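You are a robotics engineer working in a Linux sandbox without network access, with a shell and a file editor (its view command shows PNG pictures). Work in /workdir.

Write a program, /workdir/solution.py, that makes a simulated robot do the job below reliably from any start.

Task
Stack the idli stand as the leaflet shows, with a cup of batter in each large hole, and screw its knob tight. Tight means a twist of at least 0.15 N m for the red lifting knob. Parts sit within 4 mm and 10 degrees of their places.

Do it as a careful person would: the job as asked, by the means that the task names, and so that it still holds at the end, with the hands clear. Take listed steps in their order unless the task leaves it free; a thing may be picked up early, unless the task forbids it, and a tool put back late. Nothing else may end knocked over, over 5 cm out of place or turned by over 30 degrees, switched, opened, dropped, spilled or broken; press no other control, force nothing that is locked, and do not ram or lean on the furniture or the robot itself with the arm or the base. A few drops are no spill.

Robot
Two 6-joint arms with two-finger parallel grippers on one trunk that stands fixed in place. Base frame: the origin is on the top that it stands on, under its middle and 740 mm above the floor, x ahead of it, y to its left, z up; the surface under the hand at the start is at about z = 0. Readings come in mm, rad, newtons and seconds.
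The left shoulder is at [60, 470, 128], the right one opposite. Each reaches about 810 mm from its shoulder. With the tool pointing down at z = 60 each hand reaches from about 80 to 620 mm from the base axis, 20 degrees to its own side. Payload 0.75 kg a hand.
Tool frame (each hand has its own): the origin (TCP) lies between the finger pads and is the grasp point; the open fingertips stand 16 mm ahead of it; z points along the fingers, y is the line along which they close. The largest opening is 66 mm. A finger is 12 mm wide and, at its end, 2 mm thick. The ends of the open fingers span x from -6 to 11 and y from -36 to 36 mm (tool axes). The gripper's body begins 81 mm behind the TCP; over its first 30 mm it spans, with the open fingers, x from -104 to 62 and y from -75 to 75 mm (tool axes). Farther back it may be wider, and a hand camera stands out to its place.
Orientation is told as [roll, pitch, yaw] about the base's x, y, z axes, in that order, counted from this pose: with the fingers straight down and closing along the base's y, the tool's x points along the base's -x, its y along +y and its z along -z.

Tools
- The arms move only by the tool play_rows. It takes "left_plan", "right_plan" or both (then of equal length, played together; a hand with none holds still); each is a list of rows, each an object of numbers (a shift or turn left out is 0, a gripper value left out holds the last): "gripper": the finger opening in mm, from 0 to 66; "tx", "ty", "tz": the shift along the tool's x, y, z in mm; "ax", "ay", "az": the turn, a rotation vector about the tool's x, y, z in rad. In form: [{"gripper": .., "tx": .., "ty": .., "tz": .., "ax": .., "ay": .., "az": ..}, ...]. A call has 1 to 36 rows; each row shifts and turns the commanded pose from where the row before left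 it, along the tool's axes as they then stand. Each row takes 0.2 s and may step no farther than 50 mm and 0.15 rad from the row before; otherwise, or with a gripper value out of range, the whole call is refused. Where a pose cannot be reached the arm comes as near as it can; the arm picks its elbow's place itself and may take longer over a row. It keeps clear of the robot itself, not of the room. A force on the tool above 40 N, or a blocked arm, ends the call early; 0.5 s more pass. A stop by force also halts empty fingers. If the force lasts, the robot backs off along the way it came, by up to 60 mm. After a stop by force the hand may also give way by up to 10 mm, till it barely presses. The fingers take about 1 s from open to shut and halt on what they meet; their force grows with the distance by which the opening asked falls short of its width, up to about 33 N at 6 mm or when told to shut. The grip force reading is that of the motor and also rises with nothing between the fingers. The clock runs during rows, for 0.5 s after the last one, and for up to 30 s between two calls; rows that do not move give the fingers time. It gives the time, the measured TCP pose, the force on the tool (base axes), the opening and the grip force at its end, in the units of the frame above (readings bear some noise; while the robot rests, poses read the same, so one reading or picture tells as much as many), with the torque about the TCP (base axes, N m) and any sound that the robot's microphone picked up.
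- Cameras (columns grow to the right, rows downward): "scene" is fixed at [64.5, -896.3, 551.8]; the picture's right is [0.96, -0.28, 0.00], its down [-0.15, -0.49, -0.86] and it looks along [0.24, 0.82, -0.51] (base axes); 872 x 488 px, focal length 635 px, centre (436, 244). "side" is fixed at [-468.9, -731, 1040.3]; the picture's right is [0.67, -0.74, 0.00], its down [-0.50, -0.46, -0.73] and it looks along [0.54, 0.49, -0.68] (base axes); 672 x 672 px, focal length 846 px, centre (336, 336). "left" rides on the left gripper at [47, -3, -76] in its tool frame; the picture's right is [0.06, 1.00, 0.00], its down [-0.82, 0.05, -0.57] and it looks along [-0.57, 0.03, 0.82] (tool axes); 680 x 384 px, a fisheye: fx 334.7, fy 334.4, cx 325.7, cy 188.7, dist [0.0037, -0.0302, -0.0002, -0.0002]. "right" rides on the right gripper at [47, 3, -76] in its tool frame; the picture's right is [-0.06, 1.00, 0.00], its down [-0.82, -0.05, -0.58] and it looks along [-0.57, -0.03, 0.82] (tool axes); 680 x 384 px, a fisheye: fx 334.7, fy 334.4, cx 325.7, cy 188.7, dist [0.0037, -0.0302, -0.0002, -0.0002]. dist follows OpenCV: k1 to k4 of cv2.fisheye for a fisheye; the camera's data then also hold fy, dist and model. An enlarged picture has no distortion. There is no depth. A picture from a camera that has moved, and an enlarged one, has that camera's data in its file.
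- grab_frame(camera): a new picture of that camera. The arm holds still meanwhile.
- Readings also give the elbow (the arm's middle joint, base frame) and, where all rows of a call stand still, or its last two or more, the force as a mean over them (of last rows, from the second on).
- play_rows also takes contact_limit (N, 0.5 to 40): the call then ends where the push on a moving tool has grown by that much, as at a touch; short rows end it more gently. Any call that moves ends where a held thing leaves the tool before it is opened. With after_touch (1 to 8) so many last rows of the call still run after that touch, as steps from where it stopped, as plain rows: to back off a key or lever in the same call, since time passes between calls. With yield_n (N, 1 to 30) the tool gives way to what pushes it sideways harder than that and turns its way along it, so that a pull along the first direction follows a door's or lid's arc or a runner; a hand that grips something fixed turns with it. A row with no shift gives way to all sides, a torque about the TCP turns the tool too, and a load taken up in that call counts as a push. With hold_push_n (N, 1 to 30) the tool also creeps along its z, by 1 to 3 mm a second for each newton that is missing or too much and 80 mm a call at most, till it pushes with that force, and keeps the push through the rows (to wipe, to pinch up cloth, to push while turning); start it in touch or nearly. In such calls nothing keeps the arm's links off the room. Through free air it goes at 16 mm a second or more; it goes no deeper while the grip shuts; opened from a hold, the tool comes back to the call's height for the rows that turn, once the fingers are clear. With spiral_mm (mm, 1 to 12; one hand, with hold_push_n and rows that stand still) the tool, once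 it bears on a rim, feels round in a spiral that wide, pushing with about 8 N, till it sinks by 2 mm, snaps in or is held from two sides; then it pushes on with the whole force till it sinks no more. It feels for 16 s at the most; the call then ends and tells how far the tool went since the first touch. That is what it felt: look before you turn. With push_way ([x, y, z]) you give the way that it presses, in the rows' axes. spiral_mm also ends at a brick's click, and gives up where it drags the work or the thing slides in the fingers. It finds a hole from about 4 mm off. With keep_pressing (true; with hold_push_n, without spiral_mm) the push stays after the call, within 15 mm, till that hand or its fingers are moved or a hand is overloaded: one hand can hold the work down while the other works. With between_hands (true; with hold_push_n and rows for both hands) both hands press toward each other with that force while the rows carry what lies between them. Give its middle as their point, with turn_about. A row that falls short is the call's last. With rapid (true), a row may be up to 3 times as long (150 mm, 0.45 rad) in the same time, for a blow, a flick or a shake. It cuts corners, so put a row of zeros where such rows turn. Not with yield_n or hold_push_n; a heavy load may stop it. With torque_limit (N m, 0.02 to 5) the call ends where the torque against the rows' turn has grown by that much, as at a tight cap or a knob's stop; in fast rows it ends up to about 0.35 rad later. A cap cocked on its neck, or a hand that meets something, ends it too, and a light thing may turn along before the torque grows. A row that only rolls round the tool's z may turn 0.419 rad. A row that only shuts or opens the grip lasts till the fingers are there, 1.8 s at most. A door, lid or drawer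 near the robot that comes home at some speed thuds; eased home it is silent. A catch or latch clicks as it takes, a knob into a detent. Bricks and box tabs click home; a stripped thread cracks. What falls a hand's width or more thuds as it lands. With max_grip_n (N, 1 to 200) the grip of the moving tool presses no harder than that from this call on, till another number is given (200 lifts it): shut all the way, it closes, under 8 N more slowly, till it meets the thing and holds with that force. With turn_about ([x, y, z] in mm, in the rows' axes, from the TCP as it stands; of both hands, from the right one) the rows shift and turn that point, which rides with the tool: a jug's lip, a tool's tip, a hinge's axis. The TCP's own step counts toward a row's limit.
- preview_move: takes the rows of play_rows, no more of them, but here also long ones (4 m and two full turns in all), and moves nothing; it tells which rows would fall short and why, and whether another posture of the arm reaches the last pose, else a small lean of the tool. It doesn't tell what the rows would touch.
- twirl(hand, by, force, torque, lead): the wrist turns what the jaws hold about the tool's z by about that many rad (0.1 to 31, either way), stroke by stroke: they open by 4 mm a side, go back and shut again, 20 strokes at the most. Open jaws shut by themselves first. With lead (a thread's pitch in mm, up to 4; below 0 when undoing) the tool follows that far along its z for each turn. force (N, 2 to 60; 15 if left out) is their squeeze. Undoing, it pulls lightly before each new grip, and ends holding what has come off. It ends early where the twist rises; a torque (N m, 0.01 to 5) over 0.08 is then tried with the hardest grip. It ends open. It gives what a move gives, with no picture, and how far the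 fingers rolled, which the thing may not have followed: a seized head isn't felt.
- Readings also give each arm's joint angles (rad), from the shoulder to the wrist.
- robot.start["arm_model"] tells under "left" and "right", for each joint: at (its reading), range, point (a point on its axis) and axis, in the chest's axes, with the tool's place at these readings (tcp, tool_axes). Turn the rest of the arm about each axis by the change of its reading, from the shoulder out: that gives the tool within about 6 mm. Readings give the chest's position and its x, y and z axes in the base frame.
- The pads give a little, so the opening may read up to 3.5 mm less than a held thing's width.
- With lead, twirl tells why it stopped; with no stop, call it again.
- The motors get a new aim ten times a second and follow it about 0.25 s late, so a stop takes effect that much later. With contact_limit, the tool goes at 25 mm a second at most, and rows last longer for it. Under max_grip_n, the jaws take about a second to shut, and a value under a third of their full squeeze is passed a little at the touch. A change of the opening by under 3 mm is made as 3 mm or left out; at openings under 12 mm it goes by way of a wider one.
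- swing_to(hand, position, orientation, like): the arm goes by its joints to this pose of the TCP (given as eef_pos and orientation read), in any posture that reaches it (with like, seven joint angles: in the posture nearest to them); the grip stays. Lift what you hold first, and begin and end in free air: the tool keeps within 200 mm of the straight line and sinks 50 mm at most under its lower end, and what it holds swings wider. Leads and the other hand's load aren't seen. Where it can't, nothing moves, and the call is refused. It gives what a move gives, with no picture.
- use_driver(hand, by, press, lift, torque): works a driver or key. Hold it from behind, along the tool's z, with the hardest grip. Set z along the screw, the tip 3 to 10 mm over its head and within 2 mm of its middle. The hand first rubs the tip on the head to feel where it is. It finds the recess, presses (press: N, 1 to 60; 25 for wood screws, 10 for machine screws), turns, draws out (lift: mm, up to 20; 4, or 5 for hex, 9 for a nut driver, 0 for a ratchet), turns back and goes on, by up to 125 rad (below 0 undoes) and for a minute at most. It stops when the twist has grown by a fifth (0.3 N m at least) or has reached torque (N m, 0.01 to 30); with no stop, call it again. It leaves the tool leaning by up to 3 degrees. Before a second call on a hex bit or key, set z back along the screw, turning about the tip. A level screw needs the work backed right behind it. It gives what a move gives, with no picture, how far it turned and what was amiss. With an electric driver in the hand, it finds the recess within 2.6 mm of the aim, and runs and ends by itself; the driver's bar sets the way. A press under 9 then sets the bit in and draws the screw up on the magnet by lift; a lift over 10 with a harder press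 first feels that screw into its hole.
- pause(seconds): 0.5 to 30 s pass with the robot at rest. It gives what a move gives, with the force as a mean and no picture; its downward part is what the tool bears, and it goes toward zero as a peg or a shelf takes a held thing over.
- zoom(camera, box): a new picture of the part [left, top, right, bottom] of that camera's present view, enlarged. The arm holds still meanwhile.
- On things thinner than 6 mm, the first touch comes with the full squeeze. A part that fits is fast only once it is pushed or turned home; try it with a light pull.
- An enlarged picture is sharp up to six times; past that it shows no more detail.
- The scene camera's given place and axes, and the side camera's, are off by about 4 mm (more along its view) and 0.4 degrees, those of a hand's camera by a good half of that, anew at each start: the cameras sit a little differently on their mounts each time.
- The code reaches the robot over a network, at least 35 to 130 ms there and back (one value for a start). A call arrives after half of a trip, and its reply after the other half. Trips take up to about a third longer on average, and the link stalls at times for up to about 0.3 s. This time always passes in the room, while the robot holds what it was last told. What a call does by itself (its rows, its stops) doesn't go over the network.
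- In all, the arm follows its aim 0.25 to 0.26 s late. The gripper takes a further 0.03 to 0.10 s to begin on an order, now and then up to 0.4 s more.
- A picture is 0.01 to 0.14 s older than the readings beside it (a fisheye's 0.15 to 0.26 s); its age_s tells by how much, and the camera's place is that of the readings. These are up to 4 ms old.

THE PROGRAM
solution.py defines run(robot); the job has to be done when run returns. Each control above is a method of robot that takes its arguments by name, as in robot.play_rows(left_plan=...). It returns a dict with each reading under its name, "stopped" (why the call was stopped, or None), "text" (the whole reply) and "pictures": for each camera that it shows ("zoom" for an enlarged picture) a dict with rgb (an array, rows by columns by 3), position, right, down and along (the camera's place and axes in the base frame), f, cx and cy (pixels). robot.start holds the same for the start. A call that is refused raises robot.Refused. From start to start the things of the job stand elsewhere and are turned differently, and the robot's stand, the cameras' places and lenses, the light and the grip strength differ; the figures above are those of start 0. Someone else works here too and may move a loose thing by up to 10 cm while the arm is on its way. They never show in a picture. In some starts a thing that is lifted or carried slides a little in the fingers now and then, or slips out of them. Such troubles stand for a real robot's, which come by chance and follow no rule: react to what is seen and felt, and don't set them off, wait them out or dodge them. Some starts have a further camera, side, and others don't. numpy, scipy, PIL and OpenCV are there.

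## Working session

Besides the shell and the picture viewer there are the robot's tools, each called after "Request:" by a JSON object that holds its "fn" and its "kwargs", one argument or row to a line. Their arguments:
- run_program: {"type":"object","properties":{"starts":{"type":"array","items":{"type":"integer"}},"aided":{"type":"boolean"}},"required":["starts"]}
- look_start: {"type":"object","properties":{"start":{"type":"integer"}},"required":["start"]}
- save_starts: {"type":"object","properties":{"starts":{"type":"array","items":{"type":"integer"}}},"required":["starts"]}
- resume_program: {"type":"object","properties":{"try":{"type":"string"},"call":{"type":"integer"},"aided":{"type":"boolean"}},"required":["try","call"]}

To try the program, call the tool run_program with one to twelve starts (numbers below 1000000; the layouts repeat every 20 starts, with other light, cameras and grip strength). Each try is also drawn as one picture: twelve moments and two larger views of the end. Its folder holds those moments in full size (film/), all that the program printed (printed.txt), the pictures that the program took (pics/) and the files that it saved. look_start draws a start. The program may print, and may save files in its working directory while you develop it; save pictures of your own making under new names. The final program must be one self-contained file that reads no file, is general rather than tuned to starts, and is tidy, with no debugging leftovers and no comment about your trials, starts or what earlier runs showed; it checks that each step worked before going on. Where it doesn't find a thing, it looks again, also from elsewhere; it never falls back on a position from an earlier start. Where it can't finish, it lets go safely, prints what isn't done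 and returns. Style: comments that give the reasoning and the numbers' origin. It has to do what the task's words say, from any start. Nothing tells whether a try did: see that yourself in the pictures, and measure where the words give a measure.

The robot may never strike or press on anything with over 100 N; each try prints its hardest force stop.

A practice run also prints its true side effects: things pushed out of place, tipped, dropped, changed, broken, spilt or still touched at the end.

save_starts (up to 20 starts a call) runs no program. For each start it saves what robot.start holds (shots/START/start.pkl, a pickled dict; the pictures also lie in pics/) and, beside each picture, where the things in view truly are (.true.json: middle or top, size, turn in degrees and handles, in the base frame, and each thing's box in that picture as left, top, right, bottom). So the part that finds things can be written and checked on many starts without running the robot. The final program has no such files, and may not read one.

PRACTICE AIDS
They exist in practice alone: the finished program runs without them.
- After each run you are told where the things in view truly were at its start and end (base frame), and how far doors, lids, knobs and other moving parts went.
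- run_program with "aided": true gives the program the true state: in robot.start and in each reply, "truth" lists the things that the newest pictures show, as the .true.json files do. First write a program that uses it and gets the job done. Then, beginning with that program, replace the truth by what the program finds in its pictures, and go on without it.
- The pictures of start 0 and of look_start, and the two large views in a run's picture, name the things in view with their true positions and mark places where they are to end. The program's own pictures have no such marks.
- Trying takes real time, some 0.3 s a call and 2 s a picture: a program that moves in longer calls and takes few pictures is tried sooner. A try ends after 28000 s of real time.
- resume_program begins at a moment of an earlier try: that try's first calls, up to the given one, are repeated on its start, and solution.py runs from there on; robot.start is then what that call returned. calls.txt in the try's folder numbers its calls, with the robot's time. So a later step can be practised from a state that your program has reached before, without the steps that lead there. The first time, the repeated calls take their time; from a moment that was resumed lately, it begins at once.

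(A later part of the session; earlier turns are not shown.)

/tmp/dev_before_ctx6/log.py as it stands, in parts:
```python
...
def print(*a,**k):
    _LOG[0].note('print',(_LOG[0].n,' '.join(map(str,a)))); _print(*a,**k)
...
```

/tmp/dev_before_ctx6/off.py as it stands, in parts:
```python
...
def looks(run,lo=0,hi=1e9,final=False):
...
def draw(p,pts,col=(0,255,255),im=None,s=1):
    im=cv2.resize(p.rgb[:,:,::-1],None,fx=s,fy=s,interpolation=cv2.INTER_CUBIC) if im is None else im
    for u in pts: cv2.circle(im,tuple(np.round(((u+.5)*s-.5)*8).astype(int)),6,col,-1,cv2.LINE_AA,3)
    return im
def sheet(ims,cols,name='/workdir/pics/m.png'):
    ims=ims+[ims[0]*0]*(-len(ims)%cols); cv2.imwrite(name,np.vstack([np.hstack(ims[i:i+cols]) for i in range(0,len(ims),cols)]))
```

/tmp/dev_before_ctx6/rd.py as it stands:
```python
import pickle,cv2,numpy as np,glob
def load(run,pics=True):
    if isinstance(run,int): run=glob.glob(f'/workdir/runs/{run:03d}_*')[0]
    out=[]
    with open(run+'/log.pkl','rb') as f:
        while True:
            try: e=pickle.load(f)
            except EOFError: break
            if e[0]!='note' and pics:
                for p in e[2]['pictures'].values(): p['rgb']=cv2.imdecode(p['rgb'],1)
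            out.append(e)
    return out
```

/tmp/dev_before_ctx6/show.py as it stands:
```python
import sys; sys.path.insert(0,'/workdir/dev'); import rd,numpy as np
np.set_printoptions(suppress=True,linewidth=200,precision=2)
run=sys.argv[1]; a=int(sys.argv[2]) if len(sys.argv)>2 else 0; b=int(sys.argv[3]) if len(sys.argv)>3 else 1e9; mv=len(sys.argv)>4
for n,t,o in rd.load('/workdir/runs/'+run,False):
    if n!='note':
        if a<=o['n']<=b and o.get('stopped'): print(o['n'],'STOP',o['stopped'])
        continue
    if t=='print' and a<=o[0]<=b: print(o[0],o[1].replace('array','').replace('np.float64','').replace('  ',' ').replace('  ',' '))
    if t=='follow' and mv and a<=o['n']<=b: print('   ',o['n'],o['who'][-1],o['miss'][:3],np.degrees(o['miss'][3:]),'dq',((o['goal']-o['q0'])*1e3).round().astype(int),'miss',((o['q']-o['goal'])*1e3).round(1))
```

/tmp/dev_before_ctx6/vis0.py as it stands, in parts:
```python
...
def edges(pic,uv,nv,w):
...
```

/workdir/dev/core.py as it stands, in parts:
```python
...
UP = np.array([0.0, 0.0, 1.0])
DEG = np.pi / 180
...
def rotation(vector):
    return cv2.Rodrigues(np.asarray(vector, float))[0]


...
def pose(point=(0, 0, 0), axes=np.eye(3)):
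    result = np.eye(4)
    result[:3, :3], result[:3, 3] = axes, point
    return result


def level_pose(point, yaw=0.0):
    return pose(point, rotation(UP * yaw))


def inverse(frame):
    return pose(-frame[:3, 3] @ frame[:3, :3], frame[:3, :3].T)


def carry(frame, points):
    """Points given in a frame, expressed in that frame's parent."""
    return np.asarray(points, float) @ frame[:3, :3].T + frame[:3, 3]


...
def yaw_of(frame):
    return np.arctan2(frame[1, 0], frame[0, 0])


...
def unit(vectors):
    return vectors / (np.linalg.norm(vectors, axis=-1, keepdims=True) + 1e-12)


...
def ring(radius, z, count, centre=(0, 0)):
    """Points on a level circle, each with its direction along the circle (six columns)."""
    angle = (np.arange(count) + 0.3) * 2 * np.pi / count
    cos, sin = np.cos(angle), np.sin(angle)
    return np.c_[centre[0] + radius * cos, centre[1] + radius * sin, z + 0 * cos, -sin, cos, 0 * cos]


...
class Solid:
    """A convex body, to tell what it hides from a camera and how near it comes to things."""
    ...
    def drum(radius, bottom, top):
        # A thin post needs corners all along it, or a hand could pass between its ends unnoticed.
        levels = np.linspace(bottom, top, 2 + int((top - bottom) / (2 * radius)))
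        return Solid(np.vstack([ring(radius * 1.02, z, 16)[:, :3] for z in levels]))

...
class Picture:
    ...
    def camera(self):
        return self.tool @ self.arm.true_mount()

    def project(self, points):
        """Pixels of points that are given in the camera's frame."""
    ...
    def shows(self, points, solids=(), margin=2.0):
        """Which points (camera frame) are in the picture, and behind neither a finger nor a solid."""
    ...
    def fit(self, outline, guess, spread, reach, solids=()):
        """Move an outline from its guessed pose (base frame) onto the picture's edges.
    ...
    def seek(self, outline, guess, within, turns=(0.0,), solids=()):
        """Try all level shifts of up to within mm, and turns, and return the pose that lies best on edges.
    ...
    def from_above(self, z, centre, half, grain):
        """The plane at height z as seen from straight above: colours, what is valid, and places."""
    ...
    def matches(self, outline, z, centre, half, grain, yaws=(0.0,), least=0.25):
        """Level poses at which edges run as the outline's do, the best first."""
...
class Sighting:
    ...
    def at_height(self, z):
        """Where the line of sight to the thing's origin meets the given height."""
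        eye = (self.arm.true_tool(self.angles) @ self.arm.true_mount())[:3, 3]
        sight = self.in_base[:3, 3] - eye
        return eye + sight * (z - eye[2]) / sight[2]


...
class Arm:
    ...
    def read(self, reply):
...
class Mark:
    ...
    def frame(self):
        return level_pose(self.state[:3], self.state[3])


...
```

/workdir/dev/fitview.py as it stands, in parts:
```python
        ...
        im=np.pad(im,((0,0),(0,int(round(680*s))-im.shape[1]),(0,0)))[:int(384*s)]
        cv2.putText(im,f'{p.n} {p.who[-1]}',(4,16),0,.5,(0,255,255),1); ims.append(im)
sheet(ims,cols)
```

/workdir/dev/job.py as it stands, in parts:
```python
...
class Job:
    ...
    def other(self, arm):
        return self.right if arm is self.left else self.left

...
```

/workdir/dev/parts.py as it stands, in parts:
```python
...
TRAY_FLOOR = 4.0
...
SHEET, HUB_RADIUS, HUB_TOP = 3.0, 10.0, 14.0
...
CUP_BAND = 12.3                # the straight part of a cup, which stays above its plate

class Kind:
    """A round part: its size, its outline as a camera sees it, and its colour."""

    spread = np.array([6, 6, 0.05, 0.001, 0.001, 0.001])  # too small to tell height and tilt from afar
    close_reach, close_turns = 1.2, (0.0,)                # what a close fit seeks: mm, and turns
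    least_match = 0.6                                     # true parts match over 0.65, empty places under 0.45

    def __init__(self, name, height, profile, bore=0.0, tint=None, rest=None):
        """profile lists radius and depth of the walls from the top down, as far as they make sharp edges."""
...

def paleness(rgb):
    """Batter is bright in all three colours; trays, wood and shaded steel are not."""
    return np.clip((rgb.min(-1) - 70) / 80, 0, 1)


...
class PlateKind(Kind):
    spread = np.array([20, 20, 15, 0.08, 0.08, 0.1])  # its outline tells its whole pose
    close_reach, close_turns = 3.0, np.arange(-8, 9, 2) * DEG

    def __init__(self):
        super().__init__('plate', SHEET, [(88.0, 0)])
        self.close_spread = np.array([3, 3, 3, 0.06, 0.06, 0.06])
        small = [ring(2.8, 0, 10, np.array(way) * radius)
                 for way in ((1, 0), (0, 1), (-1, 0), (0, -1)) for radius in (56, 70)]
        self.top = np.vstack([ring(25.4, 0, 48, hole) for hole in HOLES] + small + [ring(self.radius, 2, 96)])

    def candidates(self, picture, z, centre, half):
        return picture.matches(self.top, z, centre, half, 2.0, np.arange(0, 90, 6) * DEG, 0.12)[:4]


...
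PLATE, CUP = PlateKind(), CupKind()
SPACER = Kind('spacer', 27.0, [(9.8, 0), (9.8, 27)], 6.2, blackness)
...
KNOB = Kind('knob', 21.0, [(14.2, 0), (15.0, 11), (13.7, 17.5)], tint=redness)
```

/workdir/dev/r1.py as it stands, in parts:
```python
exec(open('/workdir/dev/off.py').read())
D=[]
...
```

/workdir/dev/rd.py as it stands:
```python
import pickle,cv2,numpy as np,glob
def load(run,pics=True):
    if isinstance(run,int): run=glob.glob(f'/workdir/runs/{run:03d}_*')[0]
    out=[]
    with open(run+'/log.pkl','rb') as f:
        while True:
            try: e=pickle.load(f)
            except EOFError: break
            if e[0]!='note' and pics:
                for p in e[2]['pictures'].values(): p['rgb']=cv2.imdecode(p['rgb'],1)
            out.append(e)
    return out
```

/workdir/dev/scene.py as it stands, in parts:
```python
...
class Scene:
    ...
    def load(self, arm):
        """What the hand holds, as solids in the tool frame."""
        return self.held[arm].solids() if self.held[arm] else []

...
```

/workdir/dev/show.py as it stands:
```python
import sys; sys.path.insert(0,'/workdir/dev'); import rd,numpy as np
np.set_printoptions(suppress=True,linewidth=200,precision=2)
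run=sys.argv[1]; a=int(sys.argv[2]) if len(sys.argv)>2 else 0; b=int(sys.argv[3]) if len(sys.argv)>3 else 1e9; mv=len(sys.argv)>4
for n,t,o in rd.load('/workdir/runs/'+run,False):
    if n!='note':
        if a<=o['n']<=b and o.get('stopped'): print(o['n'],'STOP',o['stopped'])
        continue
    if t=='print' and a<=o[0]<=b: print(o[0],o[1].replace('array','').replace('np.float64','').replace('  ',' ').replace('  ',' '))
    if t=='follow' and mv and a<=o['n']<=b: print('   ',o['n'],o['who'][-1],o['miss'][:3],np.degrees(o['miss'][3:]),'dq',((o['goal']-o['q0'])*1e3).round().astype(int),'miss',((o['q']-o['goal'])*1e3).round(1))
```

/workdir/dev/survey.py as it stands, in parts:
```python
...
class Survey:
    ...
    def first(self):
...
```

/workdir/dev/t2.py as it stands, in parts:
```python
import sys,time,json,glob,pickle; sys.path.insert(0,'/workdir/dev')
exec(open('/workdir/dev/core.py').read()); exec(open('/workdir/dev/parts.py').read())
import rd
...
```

View /workdir/pics/m.png

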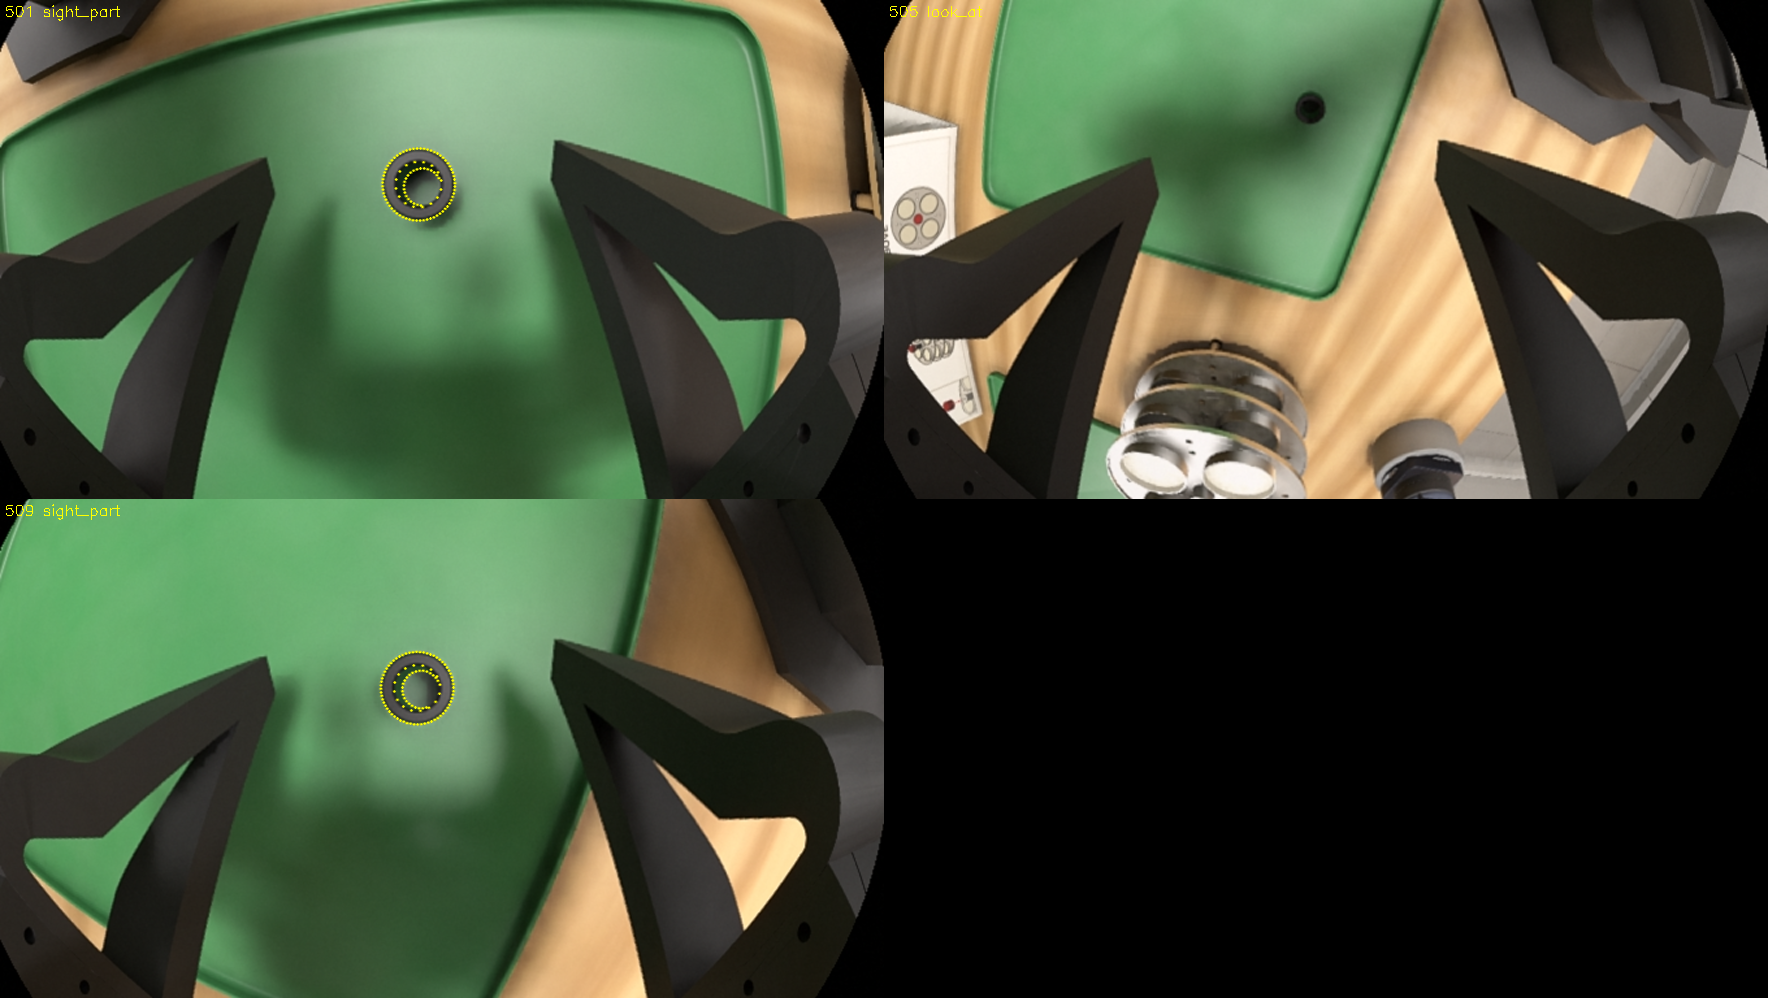

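```bash
cd /workdir && python3 dev/show.py 017_start26 405 424 m | cut -c1-220; cat > dev/s1.py <<'E'
exec(open('/workdir/dev/off.py').read())
run,lo,hi,cols,s=sys.argv[1],int(sys.argv[2]),int(sys.argv[3]),int(sys.argv[4]),float(sys.argv[5])
ims=[]
for p in looks(run,lo,hi):
    if p.fisheye is None: continue
    im=cv2.resize(p.rgb[:,:,::-1],None,fx=s,fy=s,interpolation=cv2.INTER_AREA if s<1 else cv2.INTER_CUBIC).copy(); cv2.putText(im,f'{p.n} {p.who[-1]}',(4,16),0,.5,(0,255,255),1); ims.append(im)
sheet(ims,cols)
E
python3 dev/s1.py 017_start26 405 426 3 0.9
```

```text
    406 line_to [ 0.62  0.03 -1.46] [0.03 0.06 0.4 ] dq [  0 -12 -80  -7  89  26] miss [-1.   0.3  4.3  0.  -5.3  4.8]
407 stand ((0.8), (0.35), ([-0.4, -0.2, 1.1, -2.6, -1.7])) 0.7
407  sight cup ((0.56), (0.56), True)
407 seated [ 1.6 -0.5 -1.4 -0. -0. -0. ] 1.7
407 CUP [ 36.06 -36.06] -29.0 66.0
    408 line_to [ 1.02 -0.78  1.02] [-0.   -0.01 -0.06] dq [   7 -102   62   -4   36   18] miss [ -1.5   4.2 -10.   -0.    6.1  -0.9]
    409 line_to [ 1.47 -0.44  1.94] [ 0.3  -0.44 -0.45] dq [-1453  -211   841    59   -30 -1573] miss [ 5.4 -4.9 -4.5 -3.9  0.5  0.1]
410  sight cup ((0.93), (0.93), True)
410 cup seen [ 1. -0.3 1.1]
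    411 line_to [-1.24 -0.08  0.96] [ 0.04 -0.27 -0.05] dq [ -4  28  12   7 -31  -9] miss [-0.7 -8.1  6.5 -0.  -2.5 -2.6]
    412 line_to [-0.02  0.44  0.14] [-0.12  0.05 -0.1 ] dq [  0  30  14   4 -43 -15] miss [-1.8  1.2 -1.6 -0.   2.8 -3.2]
412 reached [-1.223 0.35 0.152]
414 gap 56.3 16.1 [-1.794 0.31 -0.196]
415 STOP stopped in row 10 (left hand): the held thing left the tool; the commanded pose is now the measured one
    415 line_to [-0.84  0.69 -0.69] [-0.05  0.36  0.17] dq [ -1 -90 -53 -11 135  47] miss [-2.8  2.9  0.5 -0.7  2.7  1.5]
415 Setback at cup 3 of tier 3: stopped in row 10 (left hand): the held thing left the tool; the commanded pose is now the measured one
    421 line_to [-0.24  1.02 -0.21] [0.12 0.04 0.22] dq [ 225 -306 -264 -317  323 -588] miss [-2.4 -0.2  1.  -1.9 -0.1  1.5]
    423 line_to [ 1.   -0.36 -0.44] [-0.02  0.   -0.32] dq [ -85  -64   63  163  -97 1138] miss [ 1.7  3.8 -2.1  0.  -1.  -4.1]
```

View /workdir/pics/m.png

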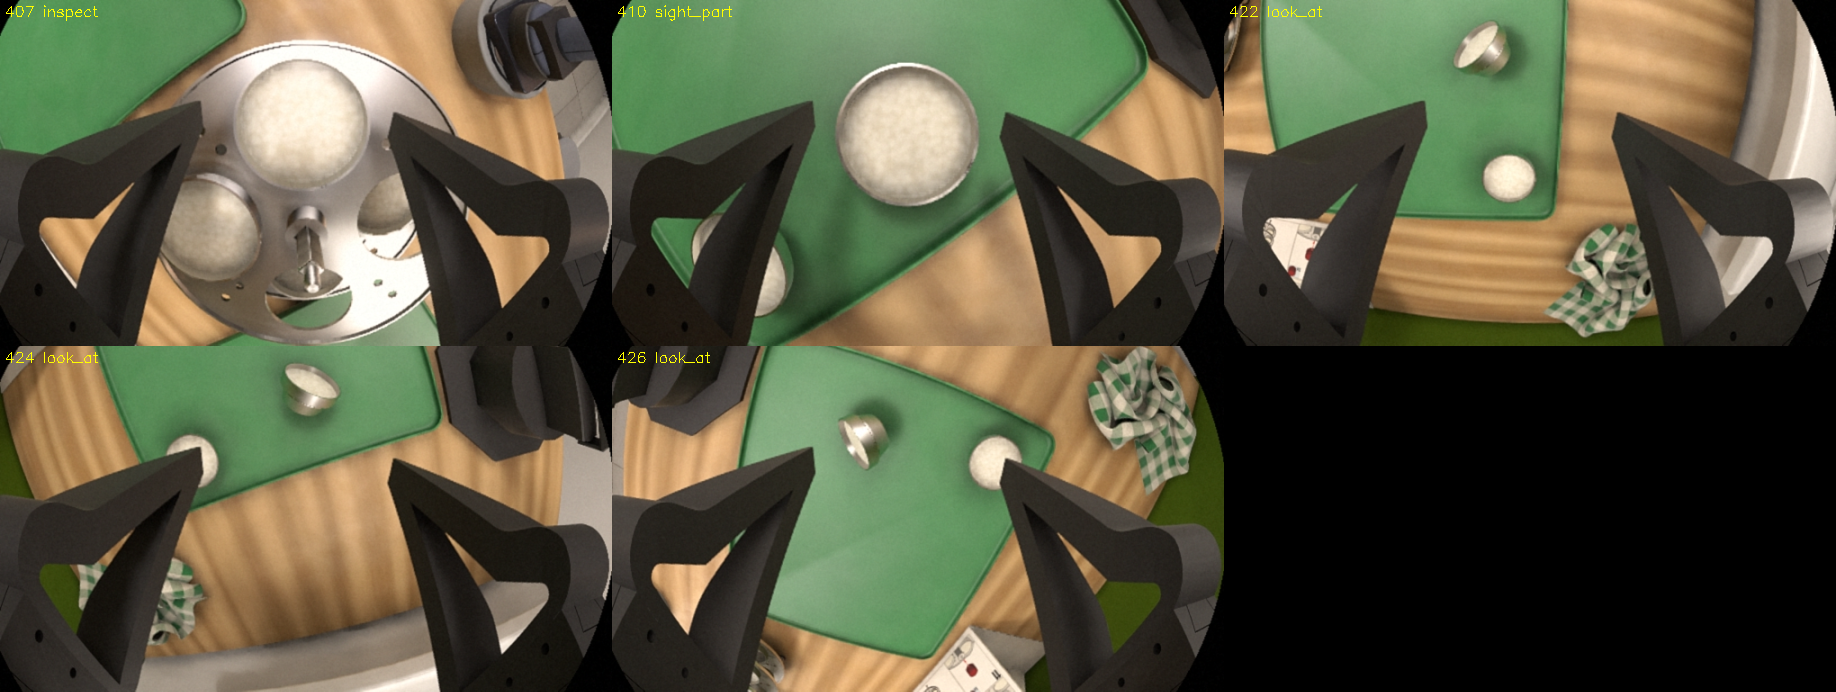

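```bash
cd /workdir && cat > dev/s2.py <<'E'
import sys; sys.path.insert(0,'/workdir/dev'); import rd,numpy as np,glob,os
np.set_printoptions(suppress=True,linewidth=200,precision=1)
for run in sorted(glob.glob('/workdir/runs/01[5-9]_*')+glob.glob('/workdir/runs/0[2-9]?_*')):
    if len(sys.argv)>1 and not os.path.basename(run).startswith(sys.argv[1]): continue
    if not os.path.exists(run+'/log.pkl'): continue
    L=[e for e in rd.load(run,False) if e[0]!='note']
    for i,(n,kw,o) in enumerate(L):
        if o.get('stopped') and 'left the tool' in o['stopped']:
            side='left' if 'left hand' in o['stopped'] else 'right'
            print(os.path.basename(run),o['stopped'][:40])
            for n2,kw2,o2 in L[i-3:i+3]:
                if side+'_eef_pos' in o2: print('   ',o2['n'],n2,len(kw2.get(side+'_plan',[])),round(o2['clock'],1),np.array(o2[side+'_eef_pos']),o2[side+'_finger_gap'],o2[side+'_grasp_force'],[ (k,v) for k,v in o2.items() if 'sound' in k or 'hear' in k])
E
python3 dev/s2.py; grep -n "^41[3-6]" runs/017_start26/calls.txt | cut -c1-400
```

```text
015_start1 stopped in row 9 (left hand): the held t
    170 play_rows 10 368.7 [243.3 291.8  41.6] 65.9 0.1 []
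    171 play_rows 2 370.1 [242.8 291.8  41.1] 55.8 14.0 []
    172 play_rows 2 371.1 [242.8 291.8  41.1] 55.8 14.0 []
    173 play_rows 12 373.9 [242.4 292.9  83.8] 21.8 0.0 []
    174 play_rows 2 374.9 [242.6 292.7  83.9] 0.0 19.0 []
    175 play_rows 2 375.9 [242.6 292.7  83.9] 0.0 18.8 []
015_start13 stopped in row 10 (right hand): the held
    576 play_rows 7 1325.8 [198.4 -21.8 185.4] 23.3 17.5 []
    577 play_rows 7 1327.9 [199.3 -22.3 177.7] 23.3 17.1 []
    578 play_rows 12 1331.0 [200.9 -21.5 168.6] 7.6 23.8 []
    579 play_rows 2 1332.0 [200.9 -21.5 168.6] 7.6 23.5 []
    580 play_rows 2 1333.0 [201.  -21.5 168.6] 7.6 23.7 []
017_start20 stopped in row 1 (left hand): the held t
    114 play_rows 2 241.1 [235.1 193.1  40.7] 55.9 15.9 []
    115 play_rows 2 242.1 [235.1 193.   40.7] 55.9 16.1 []
    116 play_rows 12 245.2 [234.1 194.8  82.2] 52.6 0.1 []
    117 play_rows 22 246.1 [234.7 193.8  83.8] 32.2 0.2 []
    118 play_rows 2 247.2 [234.2 193.6  83.6] 0.0 0.0 []
    119 play_rows 2 248.2 [234.  194.4  83.4] 0.0 0.1 []
017_start26 stopped in row 8 (right hand): the held 
    211 play_rows 10 473.0 [ 421.5 -222.5   25.8] 65.8 0.2 []
    212 play_rows 2 474.8 [ 421.7 -222.9   24.5] 18.3 33.1 []
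    213 play_rows 2 475.8 [ 421.7 -222.9   24.5] 18.3 33.0 []
    214 play_rows 12 478.2 [ 421.5 -223.5   57.6] 0.0 25.0 []
    215 play_rows 2 479.2 [ 421.5 -223.5   57.6] 0.0 24.7 []
    216 play_rows 2 480.2 [ 421.5 -223.5   57.6] 0.0 25.0 []
017_start26 stopped in row 10 (left hand): the held 
    412 play_rows 10 947.0 [350.5 466.9  45.5] 66.1 0.0 []
    413 play_rows 2 948.4 [350.  466.8  45.1] 56.3 15.8 []
    414 play_rows 2 949.3 [350.  466.8  45.1] 56.3 16.1 []
    415 play_rows 12 952.4 [348.2 466.8  89. ] 31.6 0.1 []
    416 play_rows 2 953.5 [348.3 466.9  88.8] 0.0 0.0 []
    417 play_rows 2 954.5 [347.7 467.   88.9] 0.0 0.1 []
017_start30 stopped in row 24 (left hand): the held 
    289 play_rows 2 635.3 [249.5 353.4  39.3] 56.6 16.4 []
    290 play_rows 2 636.2 [249.5 353.4  39.3] 56.6 16.3 []
    291 play_rows 12 639.2 [247.4 354.5  81.5] 56.6 16.4 []
    292 play_rows 24 645.4 [285.4 321.  103.9] 23.8 0.0 []
    293 play_rows 2 646.3 [285.5 321.2 104. ] 0.0 14.8 []
    294 play_rows 2 647.3 [285.5 321.2 104. ] 0.0 15.1 []
413:413 948.4 s play_rows
414:414 949.3 s play_rows
415:415 952.4 s play_rows
416:416 953.5 s play_rows
```

```bash
cd /workdir; for s in 20 30; do python3 dev/show.py 017_start$s | grep -B7 -A8 "shut to 0" | cut -c1-200; done; python3 dev/show.py 017_start27 | grep -B5 -A3 "no longer" | cut -c1-200
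```

```text
225  sight spacer ((0.94), (0.54), True)
225 seated [ 1.4 0.6 -2.2 0.5 -0.4 -0. ] 1.1
225 THREAD plate 174.0
228  sight plate ((0.89), (0.58), True)
228 plate seen [-1. -0.4 -0.1]
230 reached [0.918 1.381 0.77 ]
232 gap 0.0 26.2 [ 0.587 0.3 -0.383]
232 Setback at the plate of tier 2: the fingers shut to 0 mm instead of on the plate
234 THREAD plate 174.0
237  sight plate ((0.39), (0.24), True)
237 plate seen None
241 search plate [ 425.305 -207.95  7.057] [([ 360.17580313, -214.83159791, 7.  ])]
241 Setback at the plate of tier 2: the plate was no longer where it had been seen
243 THREAD plate 174.0
245  sight plate ((0.91), (0.6), True)
245 plate seen [-0.5 0.6 0.4]
203  sight spacer ((0.89), (0.55), True)
203 seated [ 1.2 -1.1 -0.8 0.3 -0.4 0. ] 1.5
203 THREAD plate 174.0
206  sight plate ((0.91), (0.61), True)
206 plate seen [-1. -0.6 -0. ]
209 reached [ 0.287 0.833 -0.032]
211 gap 0.0 19.2 [-0.586 0.072 -1.61 ]
211 Setback at the plate of tier 2: the fingers shut to 0 mm instead of on the plate
213 THREAD plate 174.0
216  sight plate ((0.31), (0.21), True)
216 plate seen None
220 search plate [ 406.41 -239.974 7.12 ] [([ 340.97557657, -239.3681832 , 7.  ])]
220 Setback at the plate of tier 2: the plate was no longer where it had been seen
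222 THREAD plate 174.0
224  sight plate ((0.91), (0.61), True)
224 plate seen [-0.1 0.5 0.9]
111 circle ((0.9), (0.74), (1.0))
111 CUP [ 36.06 -36.06] -29.0 18.0
113  sight cup ((0.04), (0.04), False)
113 cup seen None
117 search cup [231.335 185.384 33.985] [([268.84882703, 171.42413419, 34.  ])]
117 Setback at cup 1 of tier 1: the cup was no longer where it had been seen
119 CUP [ 36.06 -36.06] -29.0 18.0
121  sight cup ((0.9), (0.9), True)
121 cup seen [-0.2 -0. 0. ]
```

```bash
cd /workdir && for s in 20 23 25 26 27 28 29 30; do python3 dev/show.py 017_start$s | grep " sight " | sed "s/^/$s /"; done > /tmp/sights.txt; python3 - <<'E'
import re,collections,numpy as np
D=collections.defaultdict(list)
for l in open('/tmp/sights.txt'):
    m=re.match(r'(\d+) (\d+)\s+sight (\w+) \(\(([\d.]+)\), \(([\d.]+)\), (\w+)',l)
    if not m: print(l.strip()); continue
    D[m[3]].append((float(m[4]),m[6]=='True',m[1],m[2]))
for k,v in D.items():
    a=np.array([x[0] for x in v]); print(k,len(v),np.percentile(a,[0,2,10,50,90]).round(2),'lowest',sorted(v)[:6],'\n   nocolour',[x for x in v if not x[1]][:12])
E
python3 dev/show.py 017_start26 415 900 | grep -E "search|sight|seen" | cut -c1-200
```

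```text
cup 288 [0.04 0.56 0.68 0.84 0.94] lowest [(0.04, False, '27', '113'), (0.18, True, '26', '738'), (0.5, True, '30', '410'), (0.54, True, '30', '307'), (0.54, True, '30', '492'), (0.55, True, '27', '398')] 
   nocolour [(0.04, False, '27', '113')]
spacer 75 [0.8  0.81 0.84 0.89 0.95] lowest [(0.8, False, '30', '745'), (0.81, True, '27', '475'), (0.81, True, '29', '445'), (0.81, True, '30', '184'), (0.83, True, '25', '432'), (0.83, True, '26', '334')] 
   nocolour [(0.87, False, '28', '431'), (0.92, False, '30', '501'), (0.85, False, '30', '509'), (0.85, False, '30', '568'), (0.84, False, '30', '627'), (0.84, False, '30', '686'), (0.8, False, '30', '745'), (0.84, False, '30', '804'), (0.85, False, '30', '863')]
plate 53 [0.31 0.4  0.77 0.88 0.96] lowest [(0.31, True, '30', '216'), (0.39, True, '20', '237'), (0.71, True, '29', '349'), (0.71, True, '30', '391'), (0.76, True, '30', '243'), (0.77, True, '27', '359')] 
   nocolour []
washer 18 [0.73 0.73 0.75 0.88 0.98] lowest [(0.73, True, '29', '456'), (0.74, True, '27', '485'), (0.75, True, '23', '479'), (0.8, True, '20', '495'), (0.85, True, '25', '453'), (0.85, True, '27', '495')] 
   nocolour []
knob 66 [0.72 0.73 0.78 0.84 0.91] lowest [(0.72, True, '25', '544'), (0.72, True, '28', '551'), (0.75, True, '25', '486'), (0.75, True, '27', '550'), (0.77, True, '29', '506'), (0.78, True, '20', '527')] 
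   nocolour []
476 search cup [335.316 471.943 77.257] []
534 search cup [335.316 471.943 77.257] []
592 search cup [335.316 471.943 77.257] []
650 search cup [335.316 471.943 77.257] []
708 search cup [335.316 471.943 77.257] []
734 search cup [335.316 471.943 77.257] [([310.75687662, 446.19609717, 30.  ])]
738  sight cup ((0.18), (0.18), True)
738 cup seen None
793 search cup [310.757 446.196 30. ] []
793 Setback at cup 3 of tier 3: the cup was no longer where it had been seen
```

```bash
cd /workdir && cp -r dev /tmp/dev_before_ctx7 && python3 - <<'E'
s=open('dev/parts.py').read()
old=s[s.index("class Kind:"):s.index("def paleness")]
new='''def silhouette(skin, eye):
    """The edge of a convex body as seen from eye."""
    across = np.linalg.svd(eye[None])[2][1:].T

    def flat(points):
        return (points - eye) @ across / ((eye - points) @ unit(eye))[:, None]

    hull = skin[cv2.convexHull(100 * flat(skin).astype(np.float32), returnPoints=False)[:, 0]]
    hull = np.vstack([hull, hull[:1]])
    length = np.r_[0, np.cumsum(np.linalg.norm(np.diff(flat(hull), axis=0), axis=1))]
    points = np.stack([np.interp(np.linspace(0, length[-1], 129), length, column) for column in hull.T], 1)
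    return np.c_[points[1::2], unit(points[2::2] - points[:-1:2])]


class Kind:
    """A round part: its size, its outline as a camera sees it, and its colour."""

    spread = np.array([6, 6, 0.05, 0.001, 0.001, 0.001])  # too small to tell height and tilt from afar
    close_reach, close_turns = 1.2, (0.0,)                # what a close fit seeks: mm, and turns
    least_match = 0.6                                     # true parts match over 0.65, empty places under 0.45
    crown = 0.0                                           # how far it stands up over its frame
    lying = None                                          # the same part on its side, if it can rest so

    def __init__(self, name, height, profile, bore=0.0, tint=None, rest=None):
        """profile lists radius and depth of the walls from the top down, as far as they make sharp edges."""
        self.name, self.height, self.bore, self.tint = name, height, bore, tint
        self.radius, self.walls = np.max(profile, 0)
        # From close by, walls do tell them.
        self.close_spread = np.array([3, 3, 3, 0.03, 0.03, 0.001]) if self.walls else self.spread
        self.rest = TRAY_FLOOR + height if rest is None else rest  # the frame's height on a tray
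        self.top = np.vstack([ring(profile[0][0], 0, 48)] + ([ring(bore, 0, 16)] if bore else []))
        self.skin = np.vstack([ring(radius, -depth, 48)[:, :3] for radius, depth in profile])
        self.tinted = np.vstack([ring((self.radius + bore) / 2, -share * self.walls, 8)[:, :3]
                                 for share in (0, 0.3, 0.6, 0.9)])
        self.solid = Solid.drum(self.radius, -height, 0)

    def outline(self, eye):
        """The edges seen from eye: the silhouette, the bore, and what shows of the bore's lower end."""
        if not self.walls:
            return self.top
        lower = ring(self.bore, -self.height, 32)
        on_top = eye[:2] + (lower[:, :2] - eye[:2]) * eye[2] / (eye[2] + self.height)
        return np.vstack([silhouette(self.skin, eye), self.top[48:], lower[np.linalg.norm(on_top, axis=1) < self.bore - 0.3]])

    def patches(self, picture, z, centre, half, radius):
        """The middles of patches of the part's colour and of about this radius, the strongest first."""
        grain = max(0.7, radius / 10)
        image, valid, places = picture.from_above(z, centre, half + 2 * radius, grain)
        tint = self.tint(image ** 2 / 255).astype(np.float32)

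        def mean(width):
            weight = cv2.GaussianBlur(valid.astype(np.float32), (0, 0), width / grain)
            return cv2.GaussianBlur(tint * valid, (0, 0), width / grain) / (weight + 1e-6)

        score = (mean(0.5 * radius) - mean(1.2 * radius)) * valid
        peaks = (score >= cv2.dilate(score, np.ones((int(2 * radius / grain) | 1,) * 2, np.uint8))) & (score > 0.1)
        return [places[cell] for cell in sorted(zip(*np.nonzero(peaks)), key=lambda cell: -score[cell])]

    def candidates(self, picture, z, centre, half):
        """Rough poses: patches of the part's colour and size, or edges like its top's."""
        if self.tint is None:
            return picture.matches(self.top, z, centre, half, self.radius / 10, least=0.2)[:30]
        # Seen at a slant, the strongest colour may lie anywhere from a wall's foot to its top.
        eye = picture.camera[:3, 3]
        return [level_pose(np.r_[(eye + (middle - eye) * (eye[2] - z + depth) / (eye[2] - middle[2]))[:2], z])
                for middle in self.patches(picture, z - self.walls / 2, centre, half, self.radius)
                for depth in np.unique(self.walls * np.array([0.15, 0.5, 0.85]))][:30]

    def has_colour(self, picture, frame, solids=()):
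        if self.tint is None:
            return True
        colours, shown = picture.colours(carry(frame, self.tinted), solids)
        return shown.sum() >= 8 and np.median(self.tint(colours[shown])) > 0.5

    def sight(self, picture, guess, solids=()):
        """The part as seen from close by, if it is within about 5 mm of the guessed pose."""
        guess = picture.seek(self.outline, guess, 5, self.close_turns, solids)
        seen = picture.fit(self.outline, guess, self.close_spread, self.close_reach, solids)
        dbg('  sight', self.name, seen and (round(seen.match, 2), round(seen.cover, 2), bool(self.has_colour(picture, seen.in_base, solids))))
        if seen is None or seen.match < self.least_match:
            return None
        # Gloss can take a part's colour away, so that is asked for only where the edges leave doubt.
        return seen if seen.match > 0.7 or self.has_colour(picture, seen.in_base, solids) else None

    def find(self, picture, z, centre, half):
        """Sightings of such parts standing at height z within half of centre, the best first."""
        eye, found = picture.camera[:3, 3], []
        for guess in self.candidates(picture, z, centre, half):
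            # At more than 50 degrees from the vertical, parts hide each other and the trays glare.
            if unit(eye - guess[:3, 3])[2] < 0.64 or not self.has_colour(picture, guess):
                continue
            seen = picture.fit(self.outline, guess, self.spread, self.radius ** 0.45)
            if seen and seen.match > 0.7 and seen.cover > 0.45 and self.has_colour(picture, seen.in_base):
                found.append(seen)
        found.sort(key=lambda seen: -seen.cover * seen.match)
        return [seen for index, seen in enumerate(found)
                if all(np.linalg.norm(seen.frame[:3, 3] - other.frame[:3, 3]) > self.radius for other in found[:index])]


class LyingKind(Kind):
    """A part that has fallen on its side. Its frame is level and lies on the part's axis, so deep
    under its top that the fingers hold it well there; x points to where the top has gone."""

    spread = close_spread = np.array([6, 6, 0.05, 0.001, 0.001, 0.3])
    close_turns = np.arange(0, 360, 10) * DEG

    def __init__(self, upright, tilt, depth, profile, tinted=None):
        self.upright, self.tilt, upright.lying = upright, tilt, self
        self.name, self.radius, self.tint = 'fallen ' + upright.name, upright.radius, upright.tint
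        self.own = pose(axes=rotation([0, tilt * DEG, 0])) @ pose(UP * depth)  # the upright kind's frame
        self.skin = carry(self.own, np.vstack([ring(radius, -below, 48)[:, :3] for radius, below in profile]))
        self.height, self.crown = -self.skin[:, 2].min(), self.skin[:, 2].max()
        self.rest, self.solid = TRAY_FLOOR + self.height, Solid(self.skin[::3])
        self.tinted = carry(self.own, upright.tinted if tinted is None else tinted)
        self.top = np.c_[carry(self.own, upright.top[:48, :3]), upright.top[:48, 3:] @ self.own[:3, :3].T]

    def outline(self, eye):
        """The silhouette, and the top's rim where it stands out against what is behind it."""
        return np.vstack([silhouette(self.skin, eye)] + [self.top] * bool(self.upright is CUP and carry(inverse(self.own), eye)[2] > 0))

    def candidates(self, picture, z, centre, half):
        radius = min(self.radius, 18)  # less than all of a tipped cup's batter shows
        return [picture.seek(self.outline, level_pose(middle), 0.6 * radius, self.close_turns[::2])
                for middle in self.patches(picture, z, centre, half, radius)[:16]]


'''
s=s.replace(old,new)
s=s.replace('''    close_reach, close_turns = 3.0, np.arange(-8, 9, 2) * DEG

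    def __init__(self):''','''    close_reach, close_turns = 3.0, np.arange(-8, 9, 2) * DEG
    crown = HUB_TOP

    def __init__(self):''')
s=s.rstrip('\n')+'''
# A fallen cup rests on its band and its foot, 60.5 degrees from upright.
FALLEN_CUP = LyingKind(CUP, 60.5, 6, [(29.2, 0), (29, CUP_BAND), (19, 30)],
                       np.vstack([ring(radius, -6, 8, (10, 0))[:, :3] for radius in (5, 10)]))
FALLEN_SPACER = LyingKind(SPACER, 90, 13.5, [(9.8, 0), (9.8, 27)])
FALLEN_KNOB = LyingKind(KNOB, 90, 9, [(14.2, 0), (15.0, 11), (13.7, 17.5), (8, 21)])
'''
open('dev/parts.py','w').write(s)
E
cat > dev/s3.py <<'E'
exec(open('/workdir/dev/off.py').read())
def dbg(*a): pass
run,kind,lo,hi=sys.argv[1],globals()[sys.argv[2]],int(sys.argv[3]),int(sys.argv[4])
ims=[]
for p in looks(run,lo,hi):
    if p.fisheye is None: continue
    t=time.time(); F=kind.find(p,kind.rest,p.camera[:3,3],260)
    print(p.n,round(time.time()-t,1),[(s.at_height(kind.rest)[:2].round().tolist(),round(yaw_of(s.in_base)/DEG),round(s.match,2)) for s in F])
    if len(sys.argv)>5:
        P=np.array(eval(sys.argv[5])+(kind.rest,)); c=carry(inverse(p.camera),P[None])
        if not p.shows(c)[0]: continue
        u=p.project(c)[0]; im=draw(p,[],s=3)
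        for s in F: draw(p,p.project(carry(s.frame,kind.outline(inverse(s.frame)[:3,3])[:,:3])),im=im,s=3)
        im=cv2.getRectSubPix(im,(300,300),tuple((u*3).astype(float))); cv2.putText(im,f'{p.n}',(4,16),0,.5,(0,255,255),1); ims.append(im)
if ims: sheet(ims,6)
E
python3 dev/s3.py 017_start26 FALLEN_CUP 420 476 "(316,444)"
```

```text
422 1.3 [([529.0, 600.0], 77, np.float64(0.73))]
424 1.0 []
426 1.1 []
428 1.2 []
430 1.1 []
432 1.3 []
434 1.1 [([537.0, 608.0], -131, np.float64(0.71))]
436 1.1 []
438 0.8 []
440 0.8 [([305.0, 442.0], -134, np.float64(0.82))]
442 0.8 [([306.0, 442.0], -132, np.float64(0.8))]
444 0.9 [([306.0, 440.0], -129, np.float64(0.87))]
446 1.1 [([443.0, 479.0], 44, np.float64(0.72))]
448 1.2 [([78.0, -38.0], -178, np.float64(0.79))]
450 1.2 []
452 1.1 [([308.0, 440.0], -129, np.float64(0.77))]
454 0.9 [([559.0, 628.0], 49, np.float64(0.7))]
456 1.2 []
458 1.2 [([442.0, 475.0], -38, np.float64(0.87))]
461 0.7 []
464 0.6 [([305.0, 442.0], -134, np.float64(0.77))]
466 0.9 [([443.0, 480.0], -127, np.float64(0.72)), ([306.0, 442.0], -134, np.float64(0.85))]
468 1.0 []
470 0.9 [([174.0, 11.0], 115, np.float64(0.75))]
472 1.1 [([542.0, 212.0], 7, np.float64(0.76))]
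474 1.2 [([305.0, 442.0], -134, np.float64(0.9))]
476 0.7 []
```

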